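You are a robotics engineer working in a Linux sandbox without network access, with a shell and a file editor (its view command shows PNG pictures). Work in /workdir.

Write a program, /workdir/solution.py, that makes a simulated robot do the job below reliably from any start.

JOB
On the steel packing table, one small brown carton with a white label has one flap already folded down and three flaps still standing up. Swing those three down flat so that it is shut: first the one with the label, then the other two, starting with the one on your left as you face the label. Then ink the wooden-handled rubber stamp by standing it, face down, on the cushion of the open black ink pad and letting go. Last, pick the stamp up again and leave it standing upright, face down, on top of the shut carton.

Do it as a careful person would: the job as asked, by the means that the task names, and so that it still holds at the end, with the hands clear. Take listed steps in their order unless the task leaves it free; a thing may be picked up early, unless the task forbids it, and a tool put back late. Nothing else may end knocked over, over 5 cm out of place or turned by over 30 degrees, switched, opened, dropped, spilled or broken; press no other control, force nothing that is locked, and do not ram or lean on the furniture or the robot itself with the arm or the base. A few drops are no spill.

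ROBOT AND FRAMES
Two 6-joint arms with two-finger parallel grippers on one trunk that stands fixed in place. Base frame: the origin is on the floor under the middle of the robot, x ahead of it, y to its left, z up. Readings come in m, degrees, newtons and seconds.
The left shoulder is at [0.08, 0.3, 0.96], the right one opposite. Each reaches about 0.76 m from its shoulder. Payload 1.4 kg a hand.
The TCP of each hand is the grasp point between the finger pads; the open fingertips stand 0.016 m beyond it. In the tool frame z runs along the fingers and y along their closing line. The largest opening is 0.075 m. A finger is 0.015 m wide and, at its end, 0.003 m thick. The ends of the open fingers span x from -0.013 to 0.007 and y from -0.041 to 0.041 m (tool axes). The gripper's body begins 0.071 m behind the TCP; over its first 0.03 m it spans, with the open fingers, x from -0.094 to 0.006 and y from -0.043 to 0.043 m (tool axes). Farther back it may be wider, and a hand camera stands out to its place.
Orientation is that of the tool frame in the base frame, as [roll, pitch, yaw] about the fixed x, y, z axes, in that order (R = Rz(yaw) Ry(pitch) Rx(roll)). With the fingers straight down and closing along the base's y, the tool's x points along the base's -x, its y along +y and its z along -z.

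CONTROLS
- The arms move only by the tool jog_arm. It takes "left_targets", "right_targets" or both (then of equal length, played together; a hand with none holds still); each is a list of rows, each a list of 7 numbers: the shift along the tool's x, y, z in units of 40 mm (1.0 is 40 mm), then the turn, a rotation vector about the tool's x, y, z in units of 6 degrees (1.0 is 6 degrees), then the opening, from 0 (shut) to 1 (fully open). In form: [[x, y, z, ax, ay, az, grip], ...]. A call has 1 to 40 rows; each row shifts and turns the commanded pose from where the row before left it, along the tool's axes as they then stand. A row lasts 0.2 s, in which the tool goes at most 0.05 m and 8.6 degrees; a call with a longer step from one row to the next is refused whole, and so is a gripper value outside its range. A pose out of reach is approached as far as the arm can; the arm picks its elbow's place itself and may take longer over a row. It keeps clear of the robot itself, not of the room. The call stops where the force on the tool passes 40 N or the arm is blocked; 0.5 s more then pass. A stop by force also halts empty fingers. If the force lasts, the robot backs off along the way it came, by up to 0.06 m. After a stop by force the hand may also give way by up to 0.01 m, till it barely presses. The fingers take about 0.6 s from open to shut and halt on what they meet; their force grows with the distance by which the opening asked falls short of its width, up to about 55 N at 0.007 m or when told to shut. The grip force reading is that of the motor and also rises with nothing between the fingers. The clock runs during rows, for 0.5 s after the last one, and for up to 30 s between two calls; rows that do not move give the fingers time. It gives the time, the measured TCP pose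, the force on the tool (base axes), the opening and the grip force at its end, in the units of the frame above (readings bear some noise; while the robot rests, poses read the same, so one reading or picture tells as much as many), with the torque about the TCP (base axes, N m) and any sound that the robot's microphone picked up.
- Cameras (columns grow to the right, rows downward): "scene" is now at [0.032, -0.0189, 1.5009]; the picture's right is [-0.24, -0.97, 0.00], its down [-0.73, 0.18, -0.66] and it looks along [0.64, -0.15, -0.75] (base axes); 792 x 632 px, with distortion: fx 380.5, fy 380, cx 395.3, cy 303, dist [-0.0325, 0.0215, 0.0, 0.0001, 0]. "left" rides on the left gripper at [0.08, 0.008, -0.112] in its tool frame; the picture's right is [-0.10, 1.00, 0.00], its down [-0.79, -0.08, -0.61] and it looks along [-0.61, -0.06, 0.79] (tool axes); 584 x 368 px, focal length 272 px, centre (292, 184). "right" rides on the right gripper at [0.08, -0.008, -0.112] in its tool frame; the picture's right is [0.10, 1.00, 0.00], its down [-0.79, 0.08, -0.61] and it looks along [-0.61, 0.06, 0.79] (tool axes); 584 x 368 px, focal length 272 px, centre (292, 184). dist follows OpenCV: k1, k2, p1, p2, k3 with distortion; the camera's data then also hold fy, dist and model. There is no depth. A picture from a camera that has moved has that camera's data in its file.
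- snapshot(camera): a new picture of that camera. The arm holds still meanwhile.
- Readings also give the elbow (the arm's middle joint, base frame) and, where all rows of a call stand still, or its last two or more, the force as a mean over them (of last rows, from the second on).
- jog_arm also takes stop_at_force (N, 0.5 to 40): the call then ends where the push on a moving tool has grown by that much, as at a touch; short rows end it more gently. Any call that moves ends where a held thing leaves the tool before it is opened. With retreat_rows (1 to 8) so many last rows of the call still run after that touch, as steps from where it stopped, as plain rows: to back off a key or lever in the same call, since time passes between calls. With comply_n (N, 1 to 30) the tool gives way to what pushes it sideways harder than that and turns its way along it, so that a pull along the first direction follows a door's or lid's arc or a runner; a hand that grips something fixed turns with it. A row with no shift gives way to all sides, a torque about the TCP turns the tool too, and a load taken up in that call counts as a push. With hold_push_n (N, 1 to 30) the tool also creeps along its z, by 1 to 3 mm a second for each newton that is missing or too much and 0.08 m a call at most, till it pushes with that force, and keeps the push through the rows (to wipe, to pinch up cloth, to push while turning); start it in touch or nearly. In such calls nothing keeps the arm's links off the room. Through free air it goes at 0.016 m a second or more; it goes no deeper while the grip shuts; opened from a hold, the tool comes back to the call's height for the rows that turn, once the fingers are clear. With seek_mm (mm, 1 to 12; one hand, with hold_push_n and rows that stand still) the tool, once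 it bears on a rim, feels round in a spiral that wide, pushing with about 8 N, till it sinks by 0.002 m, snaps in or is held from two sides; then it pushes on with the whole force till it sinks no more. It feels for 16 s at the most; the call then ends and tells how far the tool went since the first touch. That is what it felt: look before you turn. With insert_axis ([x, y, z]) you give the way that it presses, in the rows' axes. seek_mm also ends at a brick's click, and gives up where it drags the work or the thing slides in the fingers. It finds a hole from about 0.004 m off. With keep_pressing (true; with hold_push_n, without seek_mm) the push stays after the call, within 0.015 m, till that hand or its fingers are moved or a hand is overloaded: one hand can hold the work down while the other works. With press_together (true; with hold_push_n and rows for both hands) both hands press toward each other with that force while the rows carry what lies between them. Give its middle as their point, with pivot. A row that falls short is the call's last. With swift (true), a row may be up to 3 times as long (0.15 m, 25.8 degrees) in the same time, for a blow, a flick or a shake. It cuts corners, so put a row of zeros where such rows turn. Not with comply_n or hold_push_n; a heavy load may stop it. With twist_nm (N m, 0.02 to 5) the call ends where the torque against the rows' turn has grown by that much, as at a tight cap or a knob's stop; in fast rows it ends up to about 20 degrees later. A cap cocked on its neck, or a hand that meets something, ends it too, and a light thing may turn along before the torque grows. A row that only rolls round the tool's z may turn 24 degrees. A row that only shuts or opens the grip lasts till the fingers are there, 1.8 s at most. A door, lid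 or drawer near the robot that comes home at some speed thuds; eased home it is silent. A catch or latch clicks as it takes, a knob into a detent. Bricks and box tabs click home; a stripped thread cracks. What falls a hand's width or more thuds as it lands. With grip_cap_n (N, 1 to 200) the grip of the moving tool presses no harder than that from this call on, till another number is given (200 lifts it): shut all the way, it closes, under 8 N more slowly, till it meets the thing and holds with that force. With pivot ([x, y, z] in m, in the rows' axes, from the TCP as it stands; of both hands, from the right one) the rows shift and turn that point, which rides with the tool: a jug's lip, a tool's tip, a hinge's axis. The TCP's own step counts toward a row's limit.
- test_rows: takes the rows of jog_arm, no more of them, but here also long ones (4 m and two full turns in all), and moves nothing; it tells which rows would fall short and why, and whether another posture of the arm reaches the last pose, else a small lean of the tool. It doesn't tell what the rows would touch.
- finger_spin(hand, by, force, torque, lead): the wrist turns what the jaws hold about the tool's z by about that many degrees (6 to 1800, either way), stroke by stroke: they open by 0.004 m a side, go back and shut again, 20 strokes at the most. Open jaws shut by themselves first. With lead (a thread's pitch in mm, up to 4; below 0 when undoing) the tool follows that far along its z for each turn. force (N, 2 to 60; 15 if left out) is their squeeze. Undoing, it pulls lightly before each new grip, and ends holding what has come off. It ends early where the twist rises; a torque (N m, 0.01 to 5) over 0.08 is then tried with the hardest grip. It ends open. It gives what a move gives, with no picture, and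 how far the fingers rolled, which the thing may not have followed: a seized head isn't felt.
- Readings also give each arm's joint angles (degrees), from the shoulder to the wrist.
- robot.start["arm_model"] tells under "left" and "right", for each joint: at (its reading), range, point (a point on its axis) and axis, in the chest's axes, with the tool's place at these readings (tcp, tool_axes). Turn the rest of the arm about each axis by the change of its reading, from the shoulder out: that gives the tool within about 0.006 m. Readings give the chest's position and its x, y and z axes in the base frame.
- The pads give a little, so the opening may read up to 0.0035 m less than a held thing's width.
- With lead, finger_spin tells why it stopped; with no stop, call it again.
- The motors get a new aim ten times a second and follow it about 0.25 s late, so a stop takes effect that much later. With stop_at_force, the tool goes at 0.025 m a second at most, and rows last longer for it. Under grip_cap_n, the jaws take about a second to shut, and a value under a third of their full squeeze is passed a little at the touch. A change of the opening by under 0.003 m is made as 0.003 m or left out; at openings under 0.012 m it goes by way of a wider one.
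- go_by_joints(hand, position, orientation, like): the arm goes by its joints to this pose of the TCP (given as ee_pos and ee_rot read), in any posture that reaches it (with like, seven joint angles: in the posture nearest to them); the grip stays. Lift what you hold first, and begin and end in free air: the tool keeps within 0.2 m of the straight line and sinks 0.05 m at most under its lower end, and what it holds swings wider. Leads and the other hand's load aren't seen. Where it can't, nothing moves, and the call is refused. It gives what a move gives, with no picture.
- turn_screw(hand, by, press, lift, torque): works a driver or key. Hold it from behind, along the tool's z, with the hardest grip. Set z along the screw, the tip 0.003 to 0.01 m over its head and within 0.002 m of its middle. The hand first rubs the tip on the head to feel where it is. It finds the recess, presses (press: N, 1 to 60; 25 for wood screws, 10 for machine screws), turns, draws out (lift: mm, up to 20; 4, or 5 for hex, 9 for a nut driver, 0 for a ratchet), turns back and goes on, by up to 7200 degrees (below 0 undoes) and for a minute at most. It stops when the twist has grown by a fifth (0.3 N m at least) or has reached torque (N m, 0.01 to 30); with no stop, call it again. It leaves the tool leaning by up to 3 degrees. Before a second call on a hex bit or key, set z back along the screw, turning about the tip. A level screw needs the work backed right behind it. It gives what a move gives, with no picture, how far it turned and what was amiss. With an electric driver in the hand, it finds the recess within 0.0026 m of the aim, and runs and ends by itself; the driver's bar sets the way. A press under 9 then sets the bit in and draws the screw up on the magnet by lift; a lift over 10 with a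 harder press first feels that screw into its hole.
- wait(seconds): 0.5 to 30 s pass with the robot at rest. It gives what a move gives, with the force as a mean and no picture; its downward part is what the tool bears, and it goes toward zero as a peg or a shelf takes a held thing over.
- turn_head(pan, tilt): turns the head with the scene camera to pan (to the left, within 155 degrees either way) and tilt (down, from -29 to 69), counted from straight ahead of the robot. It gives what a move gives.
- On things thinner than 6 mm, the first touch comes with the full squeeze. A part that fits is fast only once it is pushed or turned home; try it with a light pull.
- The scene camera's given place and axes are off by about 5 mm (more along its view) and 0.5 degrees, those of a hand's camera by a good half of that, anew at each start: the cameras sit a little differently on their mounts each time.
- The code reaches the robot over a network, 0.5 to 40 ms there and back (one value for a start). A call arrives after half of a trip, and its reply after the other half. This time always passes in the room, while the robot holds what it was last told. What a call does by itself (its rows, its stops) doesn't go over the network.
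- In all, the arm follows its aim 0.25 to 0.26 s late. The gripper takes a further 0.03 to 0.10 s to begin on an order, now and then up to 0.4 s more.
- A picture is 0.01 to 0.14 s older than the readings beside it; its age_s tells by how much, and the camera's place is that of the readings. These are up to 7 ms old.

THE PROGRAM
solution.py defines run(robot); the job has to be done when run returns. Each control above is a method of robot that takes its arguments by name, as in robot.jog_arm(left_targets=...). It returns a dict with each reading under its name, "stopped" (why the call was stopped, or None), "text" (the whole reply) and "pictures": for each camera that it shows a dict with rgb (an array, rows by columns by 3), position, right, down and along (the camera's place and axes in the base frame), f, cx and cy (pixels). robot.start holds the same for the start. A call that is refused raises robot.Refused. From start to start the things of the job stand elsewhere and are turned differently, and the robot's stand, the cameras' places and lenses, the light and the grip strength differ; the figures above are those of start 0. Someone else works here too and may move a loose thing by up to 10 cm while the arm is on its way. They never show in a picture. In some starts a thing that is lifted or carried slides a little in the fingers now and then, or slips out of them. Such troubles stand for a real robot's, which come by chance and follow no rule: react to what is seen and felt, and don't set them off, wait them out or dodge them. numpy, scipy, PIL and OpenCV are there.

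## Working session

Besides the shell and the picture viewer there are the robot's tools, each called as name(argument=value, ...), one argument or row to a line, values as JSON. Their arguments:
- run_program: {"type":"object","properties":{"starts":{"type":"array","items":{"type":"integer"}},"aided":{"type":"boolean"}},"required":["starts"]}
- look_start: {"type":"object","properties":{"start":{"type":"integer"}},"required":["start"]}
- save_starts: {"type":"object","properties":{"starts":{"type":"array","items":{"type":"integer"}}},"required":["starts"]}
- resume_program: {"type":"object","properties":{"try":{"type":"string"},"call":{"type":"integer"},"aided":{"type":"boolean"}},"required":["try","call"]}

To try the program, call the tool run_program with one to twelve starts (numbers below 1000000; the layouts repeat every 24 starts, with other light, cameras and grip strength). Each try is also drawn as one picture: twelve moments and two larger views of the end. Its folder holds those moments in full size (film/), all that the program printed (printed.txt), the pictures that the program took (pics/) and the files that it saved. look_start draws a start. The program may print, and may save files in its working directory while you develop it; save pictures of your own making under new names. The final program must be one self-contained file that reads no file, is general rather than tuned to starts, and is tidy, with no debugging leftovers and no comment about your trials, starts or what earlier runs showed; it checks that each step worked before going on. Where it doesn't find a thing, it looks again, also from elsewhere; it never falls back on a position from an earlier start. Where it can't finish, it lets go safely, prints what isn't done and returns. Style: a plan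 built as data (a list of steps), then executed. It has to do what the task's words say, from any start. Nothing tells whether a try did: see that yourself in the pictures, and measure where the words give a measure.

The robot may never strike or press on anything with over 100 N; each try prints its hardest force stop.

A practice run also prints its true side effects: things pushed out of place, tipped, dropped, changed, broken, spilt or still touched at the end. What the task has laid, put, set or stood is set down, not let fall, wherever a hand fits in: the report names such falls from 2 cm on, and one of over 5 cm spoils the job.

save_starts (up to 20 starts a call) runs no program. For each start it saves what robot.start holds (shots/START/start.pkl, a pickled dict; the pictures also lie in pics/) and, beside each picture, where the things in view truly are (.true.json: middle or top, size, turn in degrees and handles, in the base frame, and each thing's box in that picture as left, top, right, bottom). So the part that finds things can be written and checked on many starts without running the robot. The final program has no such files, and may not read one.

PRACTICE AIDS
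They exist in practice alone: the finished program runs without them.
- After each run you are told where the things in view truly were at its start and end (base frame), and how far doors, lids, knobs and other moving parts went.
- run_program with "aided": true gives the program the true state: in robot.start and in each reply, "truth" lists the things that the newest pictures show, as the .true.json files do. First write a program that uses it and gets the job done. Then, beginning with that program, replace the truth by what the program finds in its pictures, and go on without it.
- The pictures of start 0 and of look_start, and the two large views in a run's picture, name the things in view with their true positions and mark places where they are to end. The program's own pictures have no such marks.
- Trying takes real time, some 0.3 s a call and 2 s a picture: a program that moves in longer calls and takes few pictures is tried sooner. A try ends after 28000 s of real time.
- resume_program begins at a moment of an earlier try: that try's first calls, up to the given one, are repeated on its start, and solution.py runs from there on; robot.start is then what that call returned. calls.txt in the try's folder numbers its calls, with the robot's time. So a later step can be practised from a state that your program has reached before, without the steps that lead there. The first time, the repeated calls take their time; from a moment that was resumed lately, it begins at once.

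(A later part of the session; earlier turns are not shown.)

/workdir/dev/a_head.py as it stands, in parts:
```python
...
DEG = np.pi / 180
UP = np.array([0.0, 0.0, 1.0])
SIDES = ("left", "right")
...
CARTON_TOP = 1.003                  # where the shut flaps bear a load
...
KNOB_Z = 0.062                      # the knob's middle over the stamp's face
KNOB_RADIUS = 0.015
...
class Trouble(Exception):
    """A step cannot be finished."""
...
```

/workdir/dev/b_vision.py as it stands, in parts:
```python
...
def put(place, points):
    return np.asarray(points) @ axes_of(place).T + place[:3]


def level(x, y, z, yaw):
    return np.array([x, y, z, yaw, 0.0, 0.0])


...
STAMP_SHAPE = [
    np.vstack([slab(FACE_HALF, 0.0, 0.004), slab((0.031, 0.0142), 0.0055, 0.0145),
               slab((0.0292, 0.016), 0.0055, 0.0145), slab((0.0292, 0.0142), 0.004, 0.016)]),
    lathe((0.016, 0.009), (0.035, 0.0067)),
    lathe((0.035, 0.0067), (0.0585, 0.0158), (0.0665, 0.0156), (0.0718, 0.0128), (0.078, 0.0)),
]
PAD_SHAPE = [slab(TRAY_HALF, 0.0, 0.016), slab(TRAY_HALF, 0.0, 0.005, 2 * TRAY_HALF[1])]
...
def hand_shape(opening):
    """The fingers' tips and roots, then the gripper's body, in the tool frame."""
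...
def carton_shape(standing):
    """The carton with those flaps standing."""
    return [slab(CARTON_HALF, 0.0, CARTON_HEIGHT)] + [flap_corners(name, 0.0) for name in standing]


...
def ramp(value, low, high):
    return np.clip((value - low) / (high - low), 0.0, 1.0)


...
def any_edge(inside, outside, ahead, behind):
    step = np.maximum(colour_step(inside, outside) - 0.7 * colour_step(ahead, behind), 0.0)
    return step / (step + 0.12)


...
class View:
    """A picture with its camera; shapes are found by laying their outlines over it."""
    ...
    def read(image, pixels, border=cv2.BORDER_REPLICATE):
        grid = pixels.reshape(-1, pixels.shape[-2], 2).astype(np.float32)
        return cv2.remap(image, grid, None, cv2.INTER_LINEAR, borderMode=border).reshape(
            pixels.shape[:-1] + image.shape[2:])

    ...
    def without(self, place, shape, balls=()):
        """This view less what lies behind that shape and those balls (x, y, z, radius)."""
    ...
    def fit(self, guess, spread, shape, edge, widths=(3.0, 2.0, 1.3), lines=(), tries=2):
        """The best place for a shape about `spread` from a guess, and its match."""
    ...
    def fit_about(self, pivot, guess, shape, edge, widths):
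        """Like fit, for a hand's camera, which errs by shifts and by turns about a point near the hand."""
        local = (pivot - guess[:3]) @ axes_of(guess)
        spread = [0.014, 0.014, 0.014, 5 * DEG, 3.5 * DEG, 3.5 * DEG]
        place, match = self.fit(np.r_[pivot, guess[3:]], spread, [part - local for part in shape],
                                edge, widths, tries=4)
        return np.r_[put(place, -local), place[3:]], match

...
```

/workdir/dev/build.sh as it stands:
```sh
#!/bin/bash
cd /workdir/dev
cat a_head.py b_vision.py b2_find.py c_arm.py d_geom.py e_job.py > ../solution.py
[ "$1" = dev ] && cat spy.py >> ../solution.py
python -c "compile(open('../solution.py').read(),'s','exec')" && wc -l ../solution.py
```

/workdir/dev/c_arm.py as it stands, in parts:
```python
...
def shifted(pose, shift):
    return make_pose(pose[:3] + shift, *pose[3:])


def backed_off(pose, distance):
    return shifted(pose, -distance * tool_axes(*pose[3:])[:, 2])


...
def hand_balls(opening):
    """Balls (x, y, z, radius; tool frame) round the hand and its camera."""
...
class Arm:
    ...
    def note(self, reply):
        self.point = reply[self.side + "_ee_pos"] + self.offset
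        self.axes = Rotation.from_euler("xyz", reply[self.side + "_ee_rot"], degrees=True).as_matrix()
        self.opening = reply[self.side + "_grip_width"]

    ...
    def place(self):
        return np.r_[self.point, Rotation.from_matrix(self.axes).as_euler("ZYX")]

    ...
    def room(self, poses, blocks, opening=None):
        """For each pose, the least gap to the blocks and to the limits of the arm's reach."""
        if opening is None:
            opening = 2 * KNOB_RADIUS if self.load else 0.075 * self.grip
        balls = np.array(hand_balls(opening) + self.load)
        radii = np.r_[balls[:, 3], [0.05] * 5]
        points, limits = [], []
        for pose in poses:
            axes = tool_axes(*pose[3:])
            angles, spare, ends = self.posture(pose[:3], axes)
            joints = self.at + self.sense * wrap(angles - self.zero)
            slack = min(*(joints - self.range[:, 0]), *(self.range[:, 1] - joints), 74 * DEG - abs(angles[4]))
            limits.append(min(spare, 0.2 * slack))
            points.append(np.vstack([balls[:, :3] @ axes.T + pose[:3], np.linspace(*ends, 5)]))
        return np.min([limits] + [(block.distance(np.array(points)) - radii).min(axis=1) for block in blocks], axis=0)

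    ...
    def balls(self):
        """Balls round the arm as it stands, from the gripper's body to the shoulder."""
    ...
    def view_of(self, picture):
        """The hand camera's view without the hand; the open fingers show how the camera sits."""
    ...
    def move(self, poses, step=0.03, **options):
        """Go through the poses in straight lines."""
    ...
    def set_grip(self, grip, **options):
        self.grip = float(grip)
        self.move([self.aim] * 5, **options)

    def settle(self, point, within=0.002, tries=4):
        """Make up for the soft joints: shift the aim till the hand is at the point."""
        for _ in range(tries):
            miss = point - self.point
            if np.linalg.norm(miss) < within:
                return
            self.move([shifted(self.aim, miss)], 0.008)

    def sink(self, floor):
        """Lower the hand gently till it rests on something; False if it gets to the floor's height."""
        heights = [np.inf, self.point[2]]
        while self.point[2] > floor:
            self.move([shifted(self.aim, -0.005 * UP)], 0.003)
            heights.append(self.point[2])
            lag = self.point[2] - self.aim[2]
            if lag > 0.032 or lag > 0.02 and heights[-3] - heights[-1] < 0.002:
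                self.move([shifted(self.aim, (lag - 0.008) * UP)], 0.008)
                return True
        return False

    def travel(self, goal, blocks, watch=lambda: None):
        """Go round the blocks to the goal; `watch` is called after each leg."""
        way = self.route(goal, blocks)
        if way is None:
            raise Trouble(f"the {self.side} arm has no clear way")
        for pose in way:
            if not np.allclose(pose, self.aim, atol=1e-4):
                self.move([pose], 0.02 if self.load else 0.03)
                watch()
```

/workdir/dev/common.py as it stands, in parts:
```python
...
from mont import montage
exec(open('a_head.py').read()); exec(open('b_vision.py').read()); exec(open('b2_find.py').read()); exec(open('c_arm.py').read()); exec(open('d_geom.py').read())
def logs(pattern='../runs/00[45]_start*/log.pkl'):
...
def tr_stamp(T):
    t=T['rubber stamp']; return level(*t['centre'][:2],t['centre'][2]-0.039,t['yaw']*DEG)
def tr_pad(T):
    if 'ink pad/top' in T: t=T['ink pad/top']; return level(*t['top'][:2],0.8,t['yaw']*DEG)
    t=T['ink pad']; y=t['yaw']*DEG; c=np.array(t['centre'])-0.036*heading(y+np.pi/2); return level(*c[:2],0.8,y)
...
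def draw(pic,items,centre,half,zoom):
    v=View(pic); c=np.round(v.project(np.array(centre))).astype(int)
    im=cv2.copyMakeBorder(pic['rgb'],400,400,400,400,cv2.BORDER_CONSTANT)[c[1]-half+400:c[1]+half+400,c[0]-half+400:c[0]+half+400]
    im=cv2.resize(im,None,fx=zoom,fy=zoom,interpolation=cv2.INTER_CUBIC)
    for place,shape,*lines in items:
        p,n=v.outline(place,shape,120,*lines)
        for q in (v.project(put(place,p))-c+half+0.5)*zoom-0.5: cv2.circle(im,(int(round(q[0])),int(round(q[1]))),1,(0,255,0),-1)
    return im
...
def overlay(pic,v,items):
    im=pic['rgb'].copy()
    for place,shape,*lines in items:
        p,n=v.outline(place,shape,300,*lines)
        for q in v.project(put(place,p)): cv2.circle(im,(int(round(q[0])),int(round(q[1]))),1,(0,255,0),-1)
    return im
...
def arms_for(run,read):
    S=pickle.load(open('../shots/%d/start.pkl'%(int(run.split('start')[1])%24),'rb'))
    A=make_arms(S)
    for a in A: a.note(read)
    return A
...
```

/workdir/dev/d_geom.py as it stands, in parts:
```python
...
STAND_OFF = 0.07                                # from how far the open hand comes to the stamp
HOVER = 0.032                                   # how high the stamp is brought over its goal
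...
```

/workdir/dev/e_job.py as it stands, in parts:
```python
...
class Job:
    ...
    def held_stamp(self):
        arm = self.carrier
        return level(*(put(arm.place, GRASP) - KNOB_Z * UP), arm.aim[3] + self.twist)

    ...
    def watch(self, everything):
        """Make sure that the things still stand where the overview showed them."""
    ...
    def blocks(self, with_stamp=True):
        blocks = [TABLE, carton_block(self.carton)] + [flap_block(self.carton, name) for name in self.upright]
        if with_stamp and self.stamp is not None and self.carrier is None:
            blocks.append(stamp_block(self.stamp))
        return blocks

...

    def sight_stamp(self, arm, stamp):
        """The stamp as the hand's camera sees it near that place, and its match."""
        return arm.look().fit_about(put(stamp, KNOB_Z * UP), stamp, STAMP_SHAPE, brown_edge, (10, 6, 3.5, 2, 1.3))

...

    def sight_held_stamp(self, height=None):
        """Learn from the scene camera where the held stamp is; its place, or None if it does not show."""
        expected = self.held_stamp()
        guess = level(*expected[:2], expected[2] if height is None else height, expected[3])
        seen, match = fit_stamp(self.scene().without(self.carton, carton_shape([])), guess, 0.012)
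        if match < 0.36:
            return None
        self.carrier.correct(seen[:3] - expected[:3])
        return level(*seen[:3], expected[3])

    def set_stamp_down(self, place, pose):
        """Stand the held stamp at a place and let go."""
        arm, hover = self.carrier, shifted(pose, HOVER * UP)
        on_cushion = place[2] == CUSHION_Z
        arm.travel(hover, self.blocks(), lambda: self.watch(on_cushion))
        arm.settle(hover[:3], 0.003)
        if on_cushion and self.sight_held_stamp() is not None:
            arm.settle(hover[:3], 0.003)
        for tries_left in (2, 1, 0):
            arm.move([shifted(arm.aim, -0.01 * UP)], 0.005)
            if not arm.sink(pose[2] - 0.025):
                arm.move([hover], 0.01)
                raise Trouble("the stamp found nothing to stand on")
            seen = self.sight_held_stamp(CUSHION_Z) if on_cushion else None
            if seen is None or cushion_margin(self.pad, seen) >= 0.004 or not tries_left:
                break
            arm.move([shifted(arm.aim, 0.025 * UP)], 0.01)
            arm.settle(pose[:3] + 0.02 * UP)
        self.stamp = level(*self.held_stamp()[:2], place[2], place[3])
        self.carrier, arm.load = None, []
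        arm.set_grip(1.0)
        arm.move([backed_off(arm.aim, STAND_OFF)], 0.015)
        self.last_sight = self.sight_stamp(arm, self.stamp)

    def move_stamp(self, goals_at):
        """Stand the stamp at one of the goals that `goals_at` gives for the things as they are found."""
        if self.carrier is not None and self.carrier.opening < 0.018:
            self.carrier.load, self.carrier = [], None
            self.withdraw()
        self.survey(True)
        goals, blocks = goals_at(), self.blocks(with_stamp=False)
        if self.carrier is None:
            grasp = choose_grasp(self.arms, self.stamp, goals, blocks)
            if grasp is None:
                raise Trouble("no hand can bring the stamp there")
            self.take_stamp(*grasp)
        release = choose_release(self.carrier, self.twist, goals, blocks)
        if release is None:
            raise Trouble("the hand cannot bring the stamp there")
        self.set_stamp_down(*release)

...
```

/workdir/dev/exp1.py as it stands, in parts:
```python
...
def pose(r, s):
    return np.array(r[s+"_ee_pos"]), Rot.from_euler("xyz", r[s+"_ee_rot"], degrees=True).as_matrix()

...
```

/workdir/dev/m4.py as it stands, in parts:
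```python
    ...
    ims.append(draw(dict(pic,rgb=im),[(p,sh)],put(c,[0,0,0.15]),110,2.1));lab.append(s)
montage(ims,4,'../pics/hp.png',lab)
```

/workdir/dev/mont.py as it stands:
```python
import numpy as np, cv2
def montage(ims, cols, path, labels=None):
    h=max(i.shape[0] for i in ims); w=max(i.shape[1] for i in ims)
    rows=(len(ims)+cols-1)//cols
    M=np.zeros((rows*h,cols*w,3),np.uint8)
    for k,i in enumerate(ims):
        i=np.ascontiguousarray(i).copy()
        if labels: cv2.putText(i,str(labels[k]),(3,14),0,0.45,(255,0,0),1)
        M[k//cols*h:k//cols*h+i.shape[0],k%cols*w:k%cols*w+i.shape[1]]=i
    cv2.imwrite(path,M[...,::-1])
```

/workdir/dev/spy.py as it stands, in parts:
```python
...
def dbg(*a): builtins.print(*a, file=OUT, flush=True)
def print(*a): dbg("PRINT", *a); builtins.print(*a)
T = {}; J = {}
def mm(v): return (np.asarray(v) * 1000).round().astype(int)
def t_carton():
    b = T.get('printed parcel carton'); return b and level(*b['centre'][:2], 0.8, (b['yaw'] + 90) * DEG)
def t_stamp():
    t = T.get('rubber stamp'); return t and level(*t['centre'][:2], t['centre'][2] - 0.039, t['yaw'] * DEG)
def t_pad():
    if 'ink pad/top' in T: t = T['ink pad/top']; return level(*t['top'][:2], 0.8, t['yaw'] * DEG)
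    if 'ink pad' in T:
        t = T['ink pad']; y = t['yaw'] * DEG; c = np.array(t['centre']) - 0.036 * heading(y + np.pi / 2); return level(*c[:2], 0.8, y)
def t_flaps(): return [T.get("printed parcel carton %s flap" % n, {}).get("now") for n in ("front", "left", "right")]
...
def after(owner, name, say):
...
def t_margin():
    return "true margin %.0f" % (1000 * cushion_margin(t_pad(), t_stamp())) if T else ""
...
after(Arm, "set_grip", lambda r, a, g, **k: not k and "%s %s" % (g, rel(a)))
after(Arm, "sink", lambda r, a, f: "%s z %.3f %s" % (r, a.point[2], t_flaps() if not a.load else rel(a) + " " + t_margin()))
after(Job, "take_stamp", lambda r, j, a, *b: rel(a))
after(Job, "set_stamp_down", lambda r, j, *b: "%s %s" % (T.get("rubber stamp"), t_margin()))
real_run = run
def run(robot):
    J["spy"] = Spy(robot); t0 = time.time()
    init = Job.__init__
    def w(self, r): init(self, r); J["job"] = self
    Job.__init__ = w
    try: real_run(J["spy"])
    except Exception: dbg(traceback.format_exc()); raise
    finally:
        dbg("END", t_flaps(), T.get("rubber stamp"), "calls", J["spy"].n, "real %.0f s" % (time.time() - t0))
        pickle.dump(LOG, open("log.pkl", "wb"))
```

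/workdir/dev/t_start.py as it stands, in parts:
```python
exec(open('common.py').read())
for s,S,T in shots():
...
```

```bash
cd /workdir; cat runs/007_start5/out.txt | cut -c1-200 | head -120; tail -3 runs/007_start7/out.txt; ls -la runs/007_start5
```

```text
  [6] best_of [0.54, 0.42, 0.06, 0.05]
  [6] find_carton [10 -5  0] -1 flaps [-1.7, -0.0, -1.0]
  [7] best_of [0.54, 0.54, 0.54, 0.54]
  [7] find_carton [10 -4  0] 0 flaps [-1.7, -0.0, -1.0]
  [7] choose_push label left 30 [-29.  45.]
  [10] fit_about m 0.41 shift [-12  -1  14] turn [-1. -3. -3.]
  [10] correct left [ 12   2 -15] -> [ 12   2 -15]
  [10] correct right [8 1 0] -> [8 1 0]
  [14] slit_shows 0.63 (-0.06, 0.06) [70.4, 0.0, -1.0] finger [70]
  [16] slit_shows 0.62 (-0.06, 0.06) [76.1, 0.0, -1.0] finger [75]
  [18] slit_shows 0.65 (-0.06, 0.06) [79.5, 0.0, -1.0] finger [78]
  [20] slit_shows 0.64 (-0.06, 0.06) [83.5, 0.0, -1.0] finger [82]
  [22] slit_shows 0.66 (-0.06, 0.06) [86.8, 0.0, -1.0] finger [85]
  [24] slit_shows 0.63 (-0.06, 0.06) [89.6, 0.0, -1.0] finger [89]
  [26] slit_shows 1.00 (-0.06, 0.06) [94.7, 0.0, -1.0] finger [93]
  [31] best_of [0.53, 0.53, 0.53, 0.2]
  [31] find_carton [10 -5  0] -1 flaps [94.8, 0.0, -1.0] (4s)
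  [31] slit_shows 1.00 (-0.05, -0.015) [94.8, 0.0, -1.0]
  [32] best_of [0.53, 0.53, 0.53, 0.52]
  [32] find_carton [10 -6  0] -1 flaps [94.8, 0.0, -1.0] (3s)
  [32] choose_push left left 30 [-24.  45.]
  [44] sink True z 1.018 [94.8, 90.1, -1.0] (4s)
  [47] best_of [0.48, 0.48, 0.48, 0.48]
  [47] find_carton [10 -6  0] -1 flaps [94.8, 90.1, -1.0] (4s)
  [47] slit_shows 0.00 (0.015, 0.05) [94.8, 90.1, -1.0]
  [47] side_flap_angle 92
  [48] best_of [0.48, 0.48, 0.48, 0.48]
  [48] find_carton [11 -6  0] -1 flaps [94.8, 90.1, -1.0] (4s)
  [48] choose_push right right -30 [34. 50.]
  [59] sink True z 1.025 [94.9, 90.2, 88.2] (4s)
  [62] best_of [0.5, 0.5, 0.49, 0.49]
  [62] find_carton [16 -5  0] -0 flaps [94.9, 90.2, 88.2] (4s)
  [62] slit_shows 0.00 (-0.05, -0.015) [94.9, 90.2, 88.2]
  [62] side_flap_angle 94
  [63] best_of [0.5, 0.5, 0.49, 0.49]
  [63] find_carton [16 -5  0] -0 flaps [94.9, 90.2, 88.2] (5s)
  [63] best_of [0.7, 0.7, 0.7, 0.37]
  [63] find_pad [11 -6  0] -0 (6s)
  [63] best_of [0.59, 0.39, 0.29, 0.26]
  [63] find_stamp [10 -7  0] -6 (6s)
  [63] choose_grasp left skew -45 tilt 55
  [68] fit_about m 0.69 shift [  5  14 -12] turn [ 6. -2. -0.]
  [68] correct left [ -5 -14  12] -> [  7 -12  -2]
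  [71] fit_about m 0.62 shift [ 0 -4 -1] turn [ 3. -2. -2.]
  [71] correct left [0 4 1] -> [ 7 -7 -1]
  [74] fit_about m 0.62 shift [-2 -1  2] turn [ 3. -1. -3.]
  [74] correct left [ 2  1 -2] -> [ 8 -6 -3]
  [79] set_grip 0.0 knob-read(tool) [-3 -1 -1] yaw -112 tilt 0 open 0.0294 lag [ 0  0 -5]
  [80] take_stamp knob-read(tool) [-2 -1 -2] yaw -112 tilt 1 open 0.0294 lag [ -2  -1 -12] (19s)
  [80] choose_release [0.727 0.367 0.814] skew 0 askew -1
  [83] fit_stamp m 0.41 moved [5 7 0] -5 err [18 -3  7] -7 rel.pad [7 3]
  [83] correct left [5 7 0] -> [14  1 -3]
  [97] sink True z 0.880 knob-read(tool) [6 5 1] yaw -69 tilt 4 open 0.0294 lag [5 1 8] true margin 13 (4s)
  [98] fit_stamp m 0.44 moved [8 5 0] -1 err [26  1 -2] -4 rel.pad [15  7]
  [98] correct left [  8   5 -10] -> [ 22   6 -13]
  [115] sink True z 0.871 knob-read(tool) [6 5 2] yaw -69 tilt 3 open 0.0294 lag [ 7  1 10] true margin 9 (5s)
  [116] fit_stamp m 0.44 moved [1 0 0] -0 err [26  1 -2] -3 rel.pad [15  7]
  [116] correct left [1 0 0] -> [ 23   6 -13]
  [131] sink True z 0.870 knob-read(tool) [6 4 2] yaw -70 tilt 4 open 0.0294 lag [2 0 9] true margin 3 (5s)
  [132] fit_stamp m 0.44 moved [-1 -1  0] -1 err [25  1 -2] -3 rel.pad [15  8]
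  [132] correct left [-1 -1  0] -> [ 22   5 -13]
  [133] set_grip 1.0 knob-read(tool) [8 5 2] yaw -70 tilt 0 open 0.0750 lag [3 0 9]
  [135] fit_about m 0.50 shift [7 6 5] turn [ 1. -0.  1.]
  [135] set_stamp_down {'name': 'rubber stamp', 'centre': [0.705, 0.366, 0.853], 'size': [0.062, 0.032, 0.078], 'yaw': -70.0, 'tilt': 0, 'foot_top_z': [0.814, 0.892], 'handles': [[0.705, 0.366, 0.875]
  [137] best_of [0.5, 0.5, 0.5, 0.49]
  [137] find_carton [16 -4  0] -0 flaps [94.9, 90.2, 88.2] (5s)
  [137] best_of [0.67, 0.51, 0.51, 0.32]
  [137] find_pad [11 -6  0] -0
  [137] best_of [0.54, 0.54, 0.27, 0.25]
  [137] find_stamp [12 -6  0] -2 margin 4 true margin 2 (4s)
  [138] best_of [0.5, 0.5, 0.49, 0.49]
  [138] find_carton [16 -5  0] -0 flaps [94.9, 90.2, 88.2] (5s)
  [138] best_of [0.66, 0.51, 0.51, 0.32]
  [138] find_pad [11 -6  0] -0
  [138] best_of [0.55, 0.55, 0.27, 0.09]
  [138] find_stamp [12 -6  0] -0 margin 3 true margin 2 (6s)
  [138] choose_grasp left skew 0 tilt 55
  [144] fit_about m 0.53 shift [18 11  4] turn [ 1.  1. -3.]
  [144] correct left [-18 -11  -4] -> [  4  -6 -16]
  [148] fit_about m 0.50 shift [ 2  1 -3] turn [-0. -0.  0.]
  [148] correct left [-2 -1  3] -> [  2  -7 -13]
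  [154] fit_about m 0.51 shift [-1 -1  0] turn [3. 0. 1.]
  [154] correct left [1 1 0] -> [  3  -6 -14]
  [157] set_grip 0.0 knob-read(tool) [17  2 -1] yaw -70 tilt 0 open 0.0286 lag [ 2 -1 10]
  [159] take_stamp knob-read(tool) [18  3 -1] yaw -70 tilt 1 open 0.0286 lag [-2 -2 -6] (20s)
PRINT stand the stamp on the carton: the hand cannot bring the stamp there
  [160] best_of [0.5, 0.49, 0.49, 0.49]
  [160] find_carton [16 -4  0] -0 flaps [94.9, 90.2, 88.2] (4s)
  [160] best_of [0.54, 0.54, 0.54, 0.41]
  [160] find_pad [10 -6  0] -0
PRINT stand the stamp on the carton: the hand cannot bring the stamp there
  [161] best_of [0.5, 0.5, 0.49, 0.49]
  [161] find_carton [16 -5  0] -1 flaps [94.9, 90.2, 88.2] (4s)
  [161] best_of [0.54, 0.54, 0.54, 0.41]
  [161] find_pad [10 -6  0] -0
PRINT stand the stamp on the carton: the hand cannot bring the stamp there
  [162] best_of [0.5, 0.5, 0.49, 0.49]
  [162] find_carton [16 -5  0] -0 flaps [94.9, 90.2, 88.2] (4s)
  [162] best_of [0.54, 0.54, 0.54, 0.41]
  [162] find_pad [10 -7  0] -0
PRINT stand the stamp on the carton: the hand cannot bring the stamp there
  [163] best_of [0.5, 0.5, 0.49, 0.49]
  [163] find_carton [16 -5  0] -0 flaps [94.9, 90.2, 88.2] (4s)
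  [163] best_of [0.54, 0.54, 0.54, 0.4]
  [163] find_pad [10 -7  0] -0
PRINT stand the stamp on the carton: the hand cannot bring the stamp there
PRINT Not done: stand the stamp on the carton
END [94.9, 90.2, 88.2] {'name': 'rubber stamp', 'centre': [0.702, 0.368, 0.905], 'size': [0.062, 0.032, 0.078], 'yaw': -70.0, 'tilt': 1, 'foot_top_z': [0.865, 0.945], 'handles': [[0.702, 0.368, 0.927]
PRINT stand the stamp on the carton: the hand cannot bring the stamp there
PRINT Not done: stand the stamp on the carton
END [93.2, 90.2, 88.2] {'name': 'rubber stamp', 'centre': [0.585, 0.342, 0.9], 'size': [0.062, 0.032, 0.078], 'yaw': -136.0, 'tilt': 1, 'foot_top_z': [0.86, 0.939], 'handles': [[0.584, 0.341, 0.922]]} calls 125 real 213 s
total 22664
drwxr-xr-x  4 agent agent     4096 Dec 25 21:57 .
drwxr-xr-x 16 agent agent     4096 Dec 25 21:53 ..
-rw-r--r--  1 agent agent     3131 Jan  1  1970 calls.txt
drwxr-xr-x  2 agent agent     4096 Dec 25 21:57 film
-rw-r--r--  1 agent agent  1335105 Jan  1  1970 film.png
-rw-r--r--  1 agent agent 21776259 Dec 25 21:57 log.pkl
-rw-r--r--  1 agent agent     6269 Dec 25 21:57 out.txt
drwxr-xr-x  2 agent agent     4096 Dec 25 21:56 pics
-rw-r--r--  1 agent agent      385 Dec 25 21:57 printed.txt
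-rw-r--r--  1 agent agent    60748 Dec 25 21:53 solution.py
```

```bash
cd /workdir/dev; cat >> common.py <<'E'

def logs2(pattern):
    for f in sorted(glob.glob('../runs/'+pattern+'/log.pkl')):
        for e in pickle.load(open(f,'rb')):
            e['pic']['rgb']=cv2.imdecode(e.pop('jpg'),1)
            yield f.split('/')[-2], e
def state_arms(run,e):
    A=arms_for(run,e['read'])
    for a,s in zip(A,e['state']['arms']):
        a.offset=s['offset']; a.aim=s['aim']; a.camera_shift=s['shift']; a.camera_match=1; a.note(e['read'])
    return A
def view2(run,e):
    A=state_arms(run,e)
    if e['cam']=='scene':
        v=View(e['pic'])
        for a in A: v=v.without(a.place,hand_shape(a.opening),a.balls())
        return v,A
    a=A[SIDES.index(e['cam'])]; return a.view_of(e['pic']),A
E
cat > m10.py <<'E'
exec(open('common.py').read())
ims=[];lab=[]
for run,e in logs2(sys.argv[1]):
    if e['label']=='sight_held_stamp':
        v,A=view2(run,e); s=tr_stamp(e['truth']); pad=tr_pad(e['truth']); P=e['state']['pad']
        S=s+np.r_[(P-pad)[:3],0,0,0]
        im=e['pic']['rgb'].copy()
        ims.append(draw(e['pic'],[],put(P,[0,0,0.03]),50,4)); lab.append(run+' %d'%e['call'])
        im[v.open<0.5,2]=140
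        ims.append(draw(dict(e['pic'],rgb=im),[(S,STAMP_SHAPE),(P,PAD_SHAPE)],put(P,[0,0,0.03]),50,4)); lab.append('true')
montage(ims[:12],4,'../pics/hp.png',lab)
E
python m10.py '007*'; grep -E "fit_stamp|sink|correct" ../runs/007_start7/out.txt
```

```text
  [10] correct left [ 3 12 -6] -> [ 3 12 -6]
  [10] correct right [2 8 0] -> [2 8 0]
  [41] sink True z 1.019 [93.1, 90.2, -1.0] (4s)
  [54] sink True z 1.037 [93.2, 90.2, 88.2]
  [62] correct left [-7 -4  5] -> [-4  8 -1]
  [66] correct left [ 2 -1 -1] -> [-2  7 -2]
  [72] correct left [ 1  0 -1] -> [-1  7 -3]
  [80] fit_stamp m 0.49 moved [2 5 0] -1 err [ 7  9 -2] -4 rel.pad [ 2 -1]
  [80] correct left [2 5 0] -> [ 2 12 -3]
  [97] sink True z 0.870 knob-read(tool) [ 1  0 -5] yaw -136 tilt 0 open 0.0293 lag [9 0 9] true margin 7 (6s)
  [98] fit_stamp m 0.49 moved [-1  2  0] 2 err [ 7 11  0] -0 rel.pad [2 1]
  [98] correct left [-1  2  1] -> [ 1 14 -2]
  [109] correct left [-18  -5   2] -> [-16  10   1]
  [112] correct left [17 -1 -6] -> [ 0  8 -5]
  [117] correct left [1 0 0] -> [ 1  9 -6]
```

View /workdir/pics/hp.png

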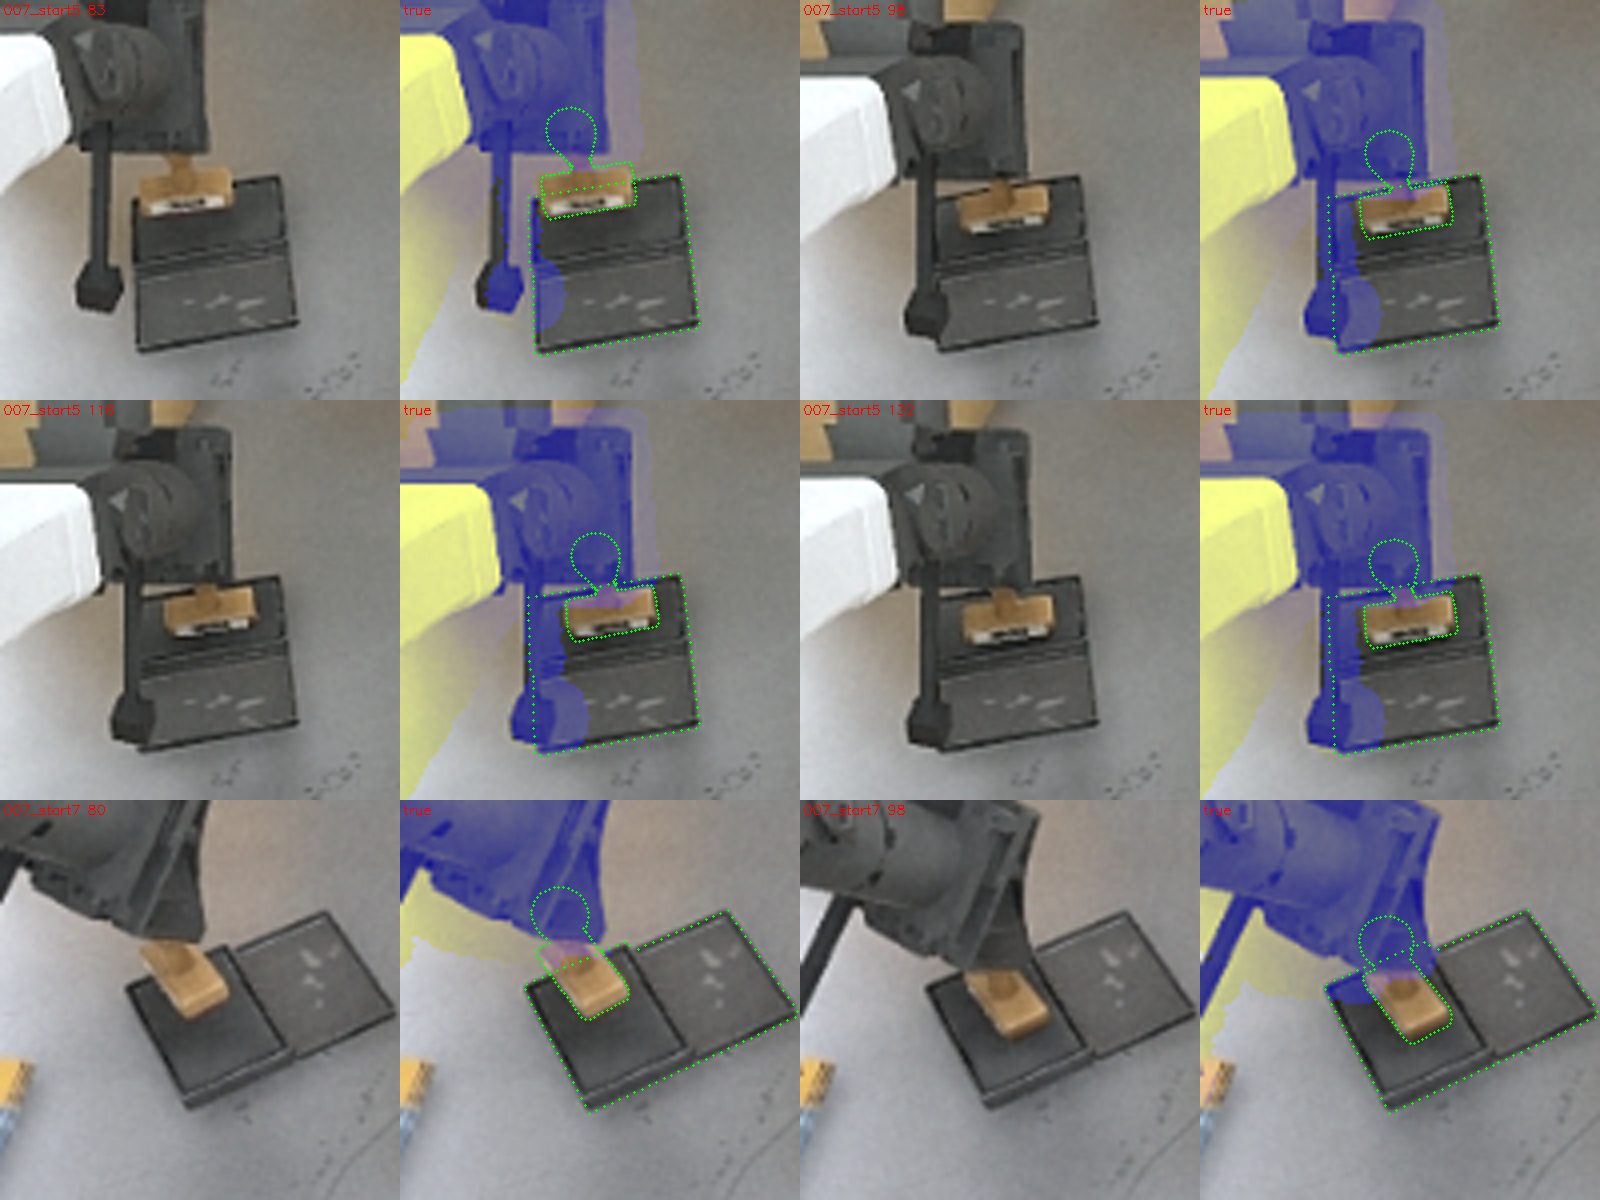

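```bash
cd /workdir/dev; cat > m11.py <<'E'
exec(open('common.py').read())
ims=[];lab=[]
for run,e in logs2(sys.argv[1]):
    if e['label']=='sight_stamp' and (len(sys.argv)<3 or str(e['call']) in sys.argv[2:]):
        v,A=view2(run,e); s=e['state']['stamp']
        S,m=v.fit_about(put(s,KNOB_Z*UP),s,STAMP_SHAPE,brown_edge,(10,6,3.5,2,1.3))
        ims.append(overlay(e['pic'],v,[(S,STAMP_SHAPE)])[20:340,130:450]); lab.append(run+' %d %.2f'%(e['call'],m))
montage(ims[:20],5,'../pics/hp.png',lab)
E
python m11.py '007*'
```

```text
(no output)
```

View /workdir/pics/hp.png

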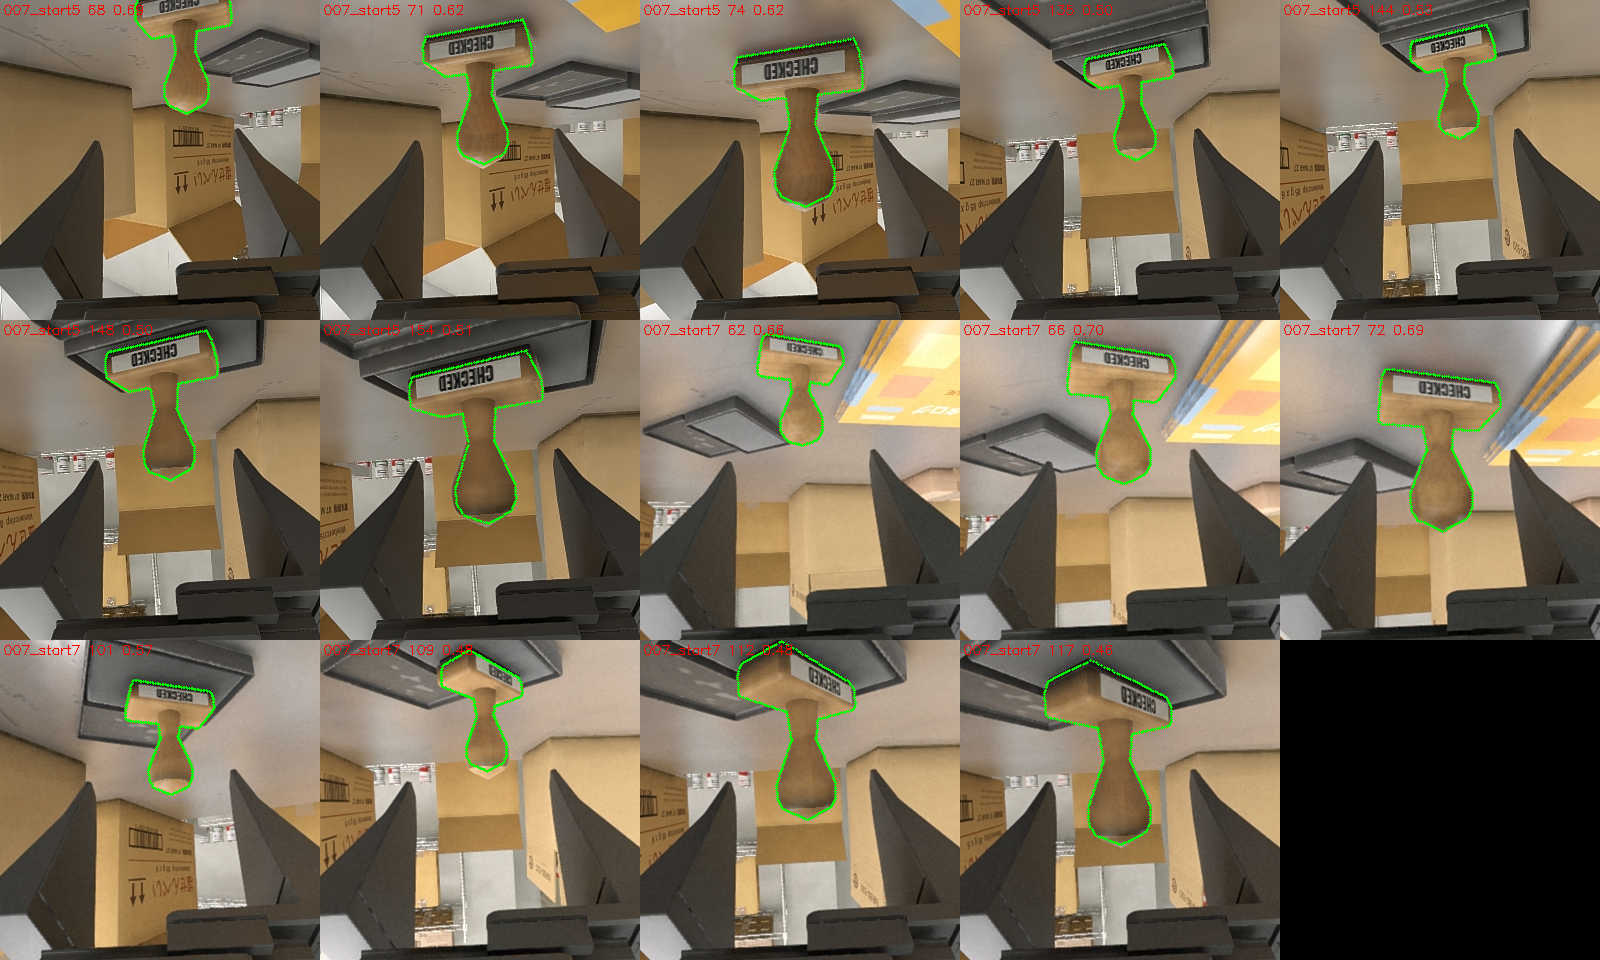

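```bash
cd /workdir/dev; python - <<'E'
s=open('c_arm.py').read()
old='''        """For each pose, the least gap to the blocks and to the limits of the arm's reach."""
        if opening is None:
            opening = 2 * KNOB_RADIUS if self.load else 0.075 * self.grip
        balls = np.array(hand_balls(opening) + self.load)
'''
new='''        """For each pose, the least gap to the blocks and to the limits of the arm's reach.

        It holds for the hand as it is, or for the empty hand with the given opening."""
        if opening is not None:
            balls = np.array(hand_balls(opening))
        else:
            balls = np.array(hand_balls(2 * KNOB_RADIUS if self.load else 0.075 * self.grip) + self.load)
'''
assert old in s
open('c_arm.py','w').write(s.replace(old,new))
E
cat > t_held.py <<'E'
exec(open('common.py').read())
def light_edge(inside, outside, ahead, behind):
    lighter = inside[..., 0] - outside[..., 0]
    wood = ramp(inside[..., 1], 0.15, 0.4) * ramp(inside[..., 1] - outside[..., 1], -0.3, 0.0) * ramp(lighter, -0.3, -0.05)
    return any_edge(inside, outside, ahead, behind) * np.maximum(wood, ramp(lighter, 0.4, 0.8))
def light2(inside, outside, ahead, behind):
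    lighter = inside[..., 0] - outside[..., 0]
    wood = ramp(inside[..., 1], 0.15, 0.4) * ramp(inside[..., 1] - outside[..., 1], -0.3, 0.0) * ramp(lighter, -0.3, -0.05)
    return any_edge(inside, outside, ahead, behind) * np.maximum(wood, ramp(lighter, 0.3, 0.6)) * (0.25+0.75*ramp(outside[...,1],0.45,0.25))
rng=np.random.default_rng(0)
for run,e in logs2(sys.argv[1]):
    if e['label']=='sight_held_stamp':
        v,A=view2(run,e); v=v.without(e['state']['carton'],carton_shape([])); s=tr_stamp(e['truth']); pad=tr_pad(e['truth']); P=e['state']['pad']
        S=s+np.r_[(P-pad)[:3],0,0,0]; o=[]
        for edge in (brown_edge,light_edge,light2):
            for k in range(2):
                g=S+np.r_[rng.normal(0,0.008,2),0,rng.normal(0,0.04),0,0]
                F,m=v.fit(g,[0.012,0.012,0,5*DEG,0,0],STAMP_SHAPE,edge,(4,2,1.5,1.1),tries=3)
                o.append('%.2f %s'%(m,((F-S)[:2]*1000).round().astype(int)))
        print(run,e['call'],'z %.3f'%s[2],*o,sep=' | ')
E
python t_held.py '007*'
```

```text
007_start5 | 83 | z 0.839 | 0.42 [14  8] | 0.42 [15  8] | 0.40 [0 2] | 0.41 [0 2] | 0.42 [-1  2] | 0.42 [-1  2]
007_start5 | 98 | z 0.816 | 0.44 [13  6] | 0.44 [13  6] | 0.43 [12  5] | 0.43 [12  6] | 0.41 [8 4] | 0.42 [9 4]
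007_start5 | 116 | z 0.816 | 0.43 [12  6] | 0.43 [13  7] | 0.42 [11  6] | 0.42 [11  7] | 0.42 [11  6] | 0.42 [11  6]
007_start5 | 132 | z 0.816 | 0.44 [13  6] | 0.44 [13  6] | 0.41 [12  6] | 0.41 [11  5] | 0.45 [0 2] | 0.45 [0 2]
007_start7 | 80 | z 0.847 | 0.48 [ 1 -1] | 0.48 [ 1 -1] | 0.48 [ 1 -1] | 0.48 [ 1 -1] | 0.48 [ 1 -1] | 0.48 [ 1 -1]
007_start7 | 98 | z 0.814 | 0.49 [2 1] | 0.49 [2 1] | 0.49 [2 1] | 0.49 [2 1] | 0.49 [2 1] | 0.49 [2 1]
```

```bash
cd /workdir/dev; python - <<'E'
s=open('e_job.py').read()
old=s[s.index("    def sight_held_stamp("):s.index("    def move_stamp(")]
new='''    def set_stamp_down(self, place, pose):
        """Stand the held stamp at a place and let go."""
        arm, hover = self.carrier, shifted(pose, HOVER * UP)
        arm.travel(hover, self.blocks(), lambda: self.watch(place[2] < CARTON_TOP))
        arm.settle(hover[:3], 0.003)
        arm.move([shifted(arm.aim, -0.012 * UP)], 0.005)
        if not arm.sink(pose[2] - 0.03, pose[:2]):
            arm.move([hover], 0.01)
            raise Trouble("the stamp found nothing to stand on")
        self.stamp = level(*self.held_stamp()[:2], place[2], place[3])
        self.carrier, arm.load = None, []
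        arm.set_grip(1.0)
        arm.move([backed_off(arm.aim, STAND_OFF)], 0.015)
        self.last_sight = self.sight_stamp(arm, self.stamp)

'''
s=s.replace(old,new)
open('e_job.py','w').write(s)
s=open('c_arm.py').read()
old=s[s.index("    def sink("):s.index("    def travel(")]
new='''    def sink(self, floor, spot=None):
        """Lower the hand gently, onto the spot if one is given, till it rests on something.

        False if it gets to the floor's height."""
        heights = [np.inf, self.point[2]]
        while self.point[2] > floor:
            free = spot is not None and self.point[2] - self.aim[2] < 0.013
            aside = np.clip(0.7 * (spot - self.point[:2]), -0.003, 0.003) if free else (0.0, 0.0)
            self.move([shifted(self.aim, [*aside, -0.005])], 0.003)
            heights.append(self.point[2])
            lag = self.point[2] - self.aim[2]
            if lag > 0.032 or lag > 0.02 and heights[-3] - heights[-1] < 0.002:
                self.move([shifted(self.aim, (lag - 0.008) * UP)], 0.008)
                return True
        return False

'''
open('c_arm.py','w').write(s.replace(old,new))
s=open('spy.py').read()
s=s.replace('''after(Arm, "sink", lambda r, a, f:''','''def touch_pics(a):
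    J["spy"].snapshot(camera="scene"); J["spy"].snapshot(camera=a.side); return ""
after(Arm, "sink", lambda r, a, f, spot=None: (touch_pics(a) + "off %s " % mm(a.point[:2] - spot) if a.load else "") +''')
s=s.replace('''"%s %s" % (T.get("rubber stamp"), t_margin()))''','''T and "%s tilt %s aimed %s %s" % (t_stamp().round(3), T["rubber stamp"]["tilt"], mm(t_stamp()[:2] - (t_pad()[:2] if b[0][2] < .9 else b[0][:2] - j.carton[:2] + t_carton()[:2])), t_margin() if b[0][2] < .9 else ""))''')
s=s.replace('''dbg("END", t_flaps(), T.get("rubber stamp"),''','''dbg("END", t_flaps(), T and (T["rubber stamp"]["centre"], T["rubber stamp"]["tilt"]),''')
open('spy.py','w').write(s)
E
./build.sh dev
```

```text
1253 ../solution.py
```

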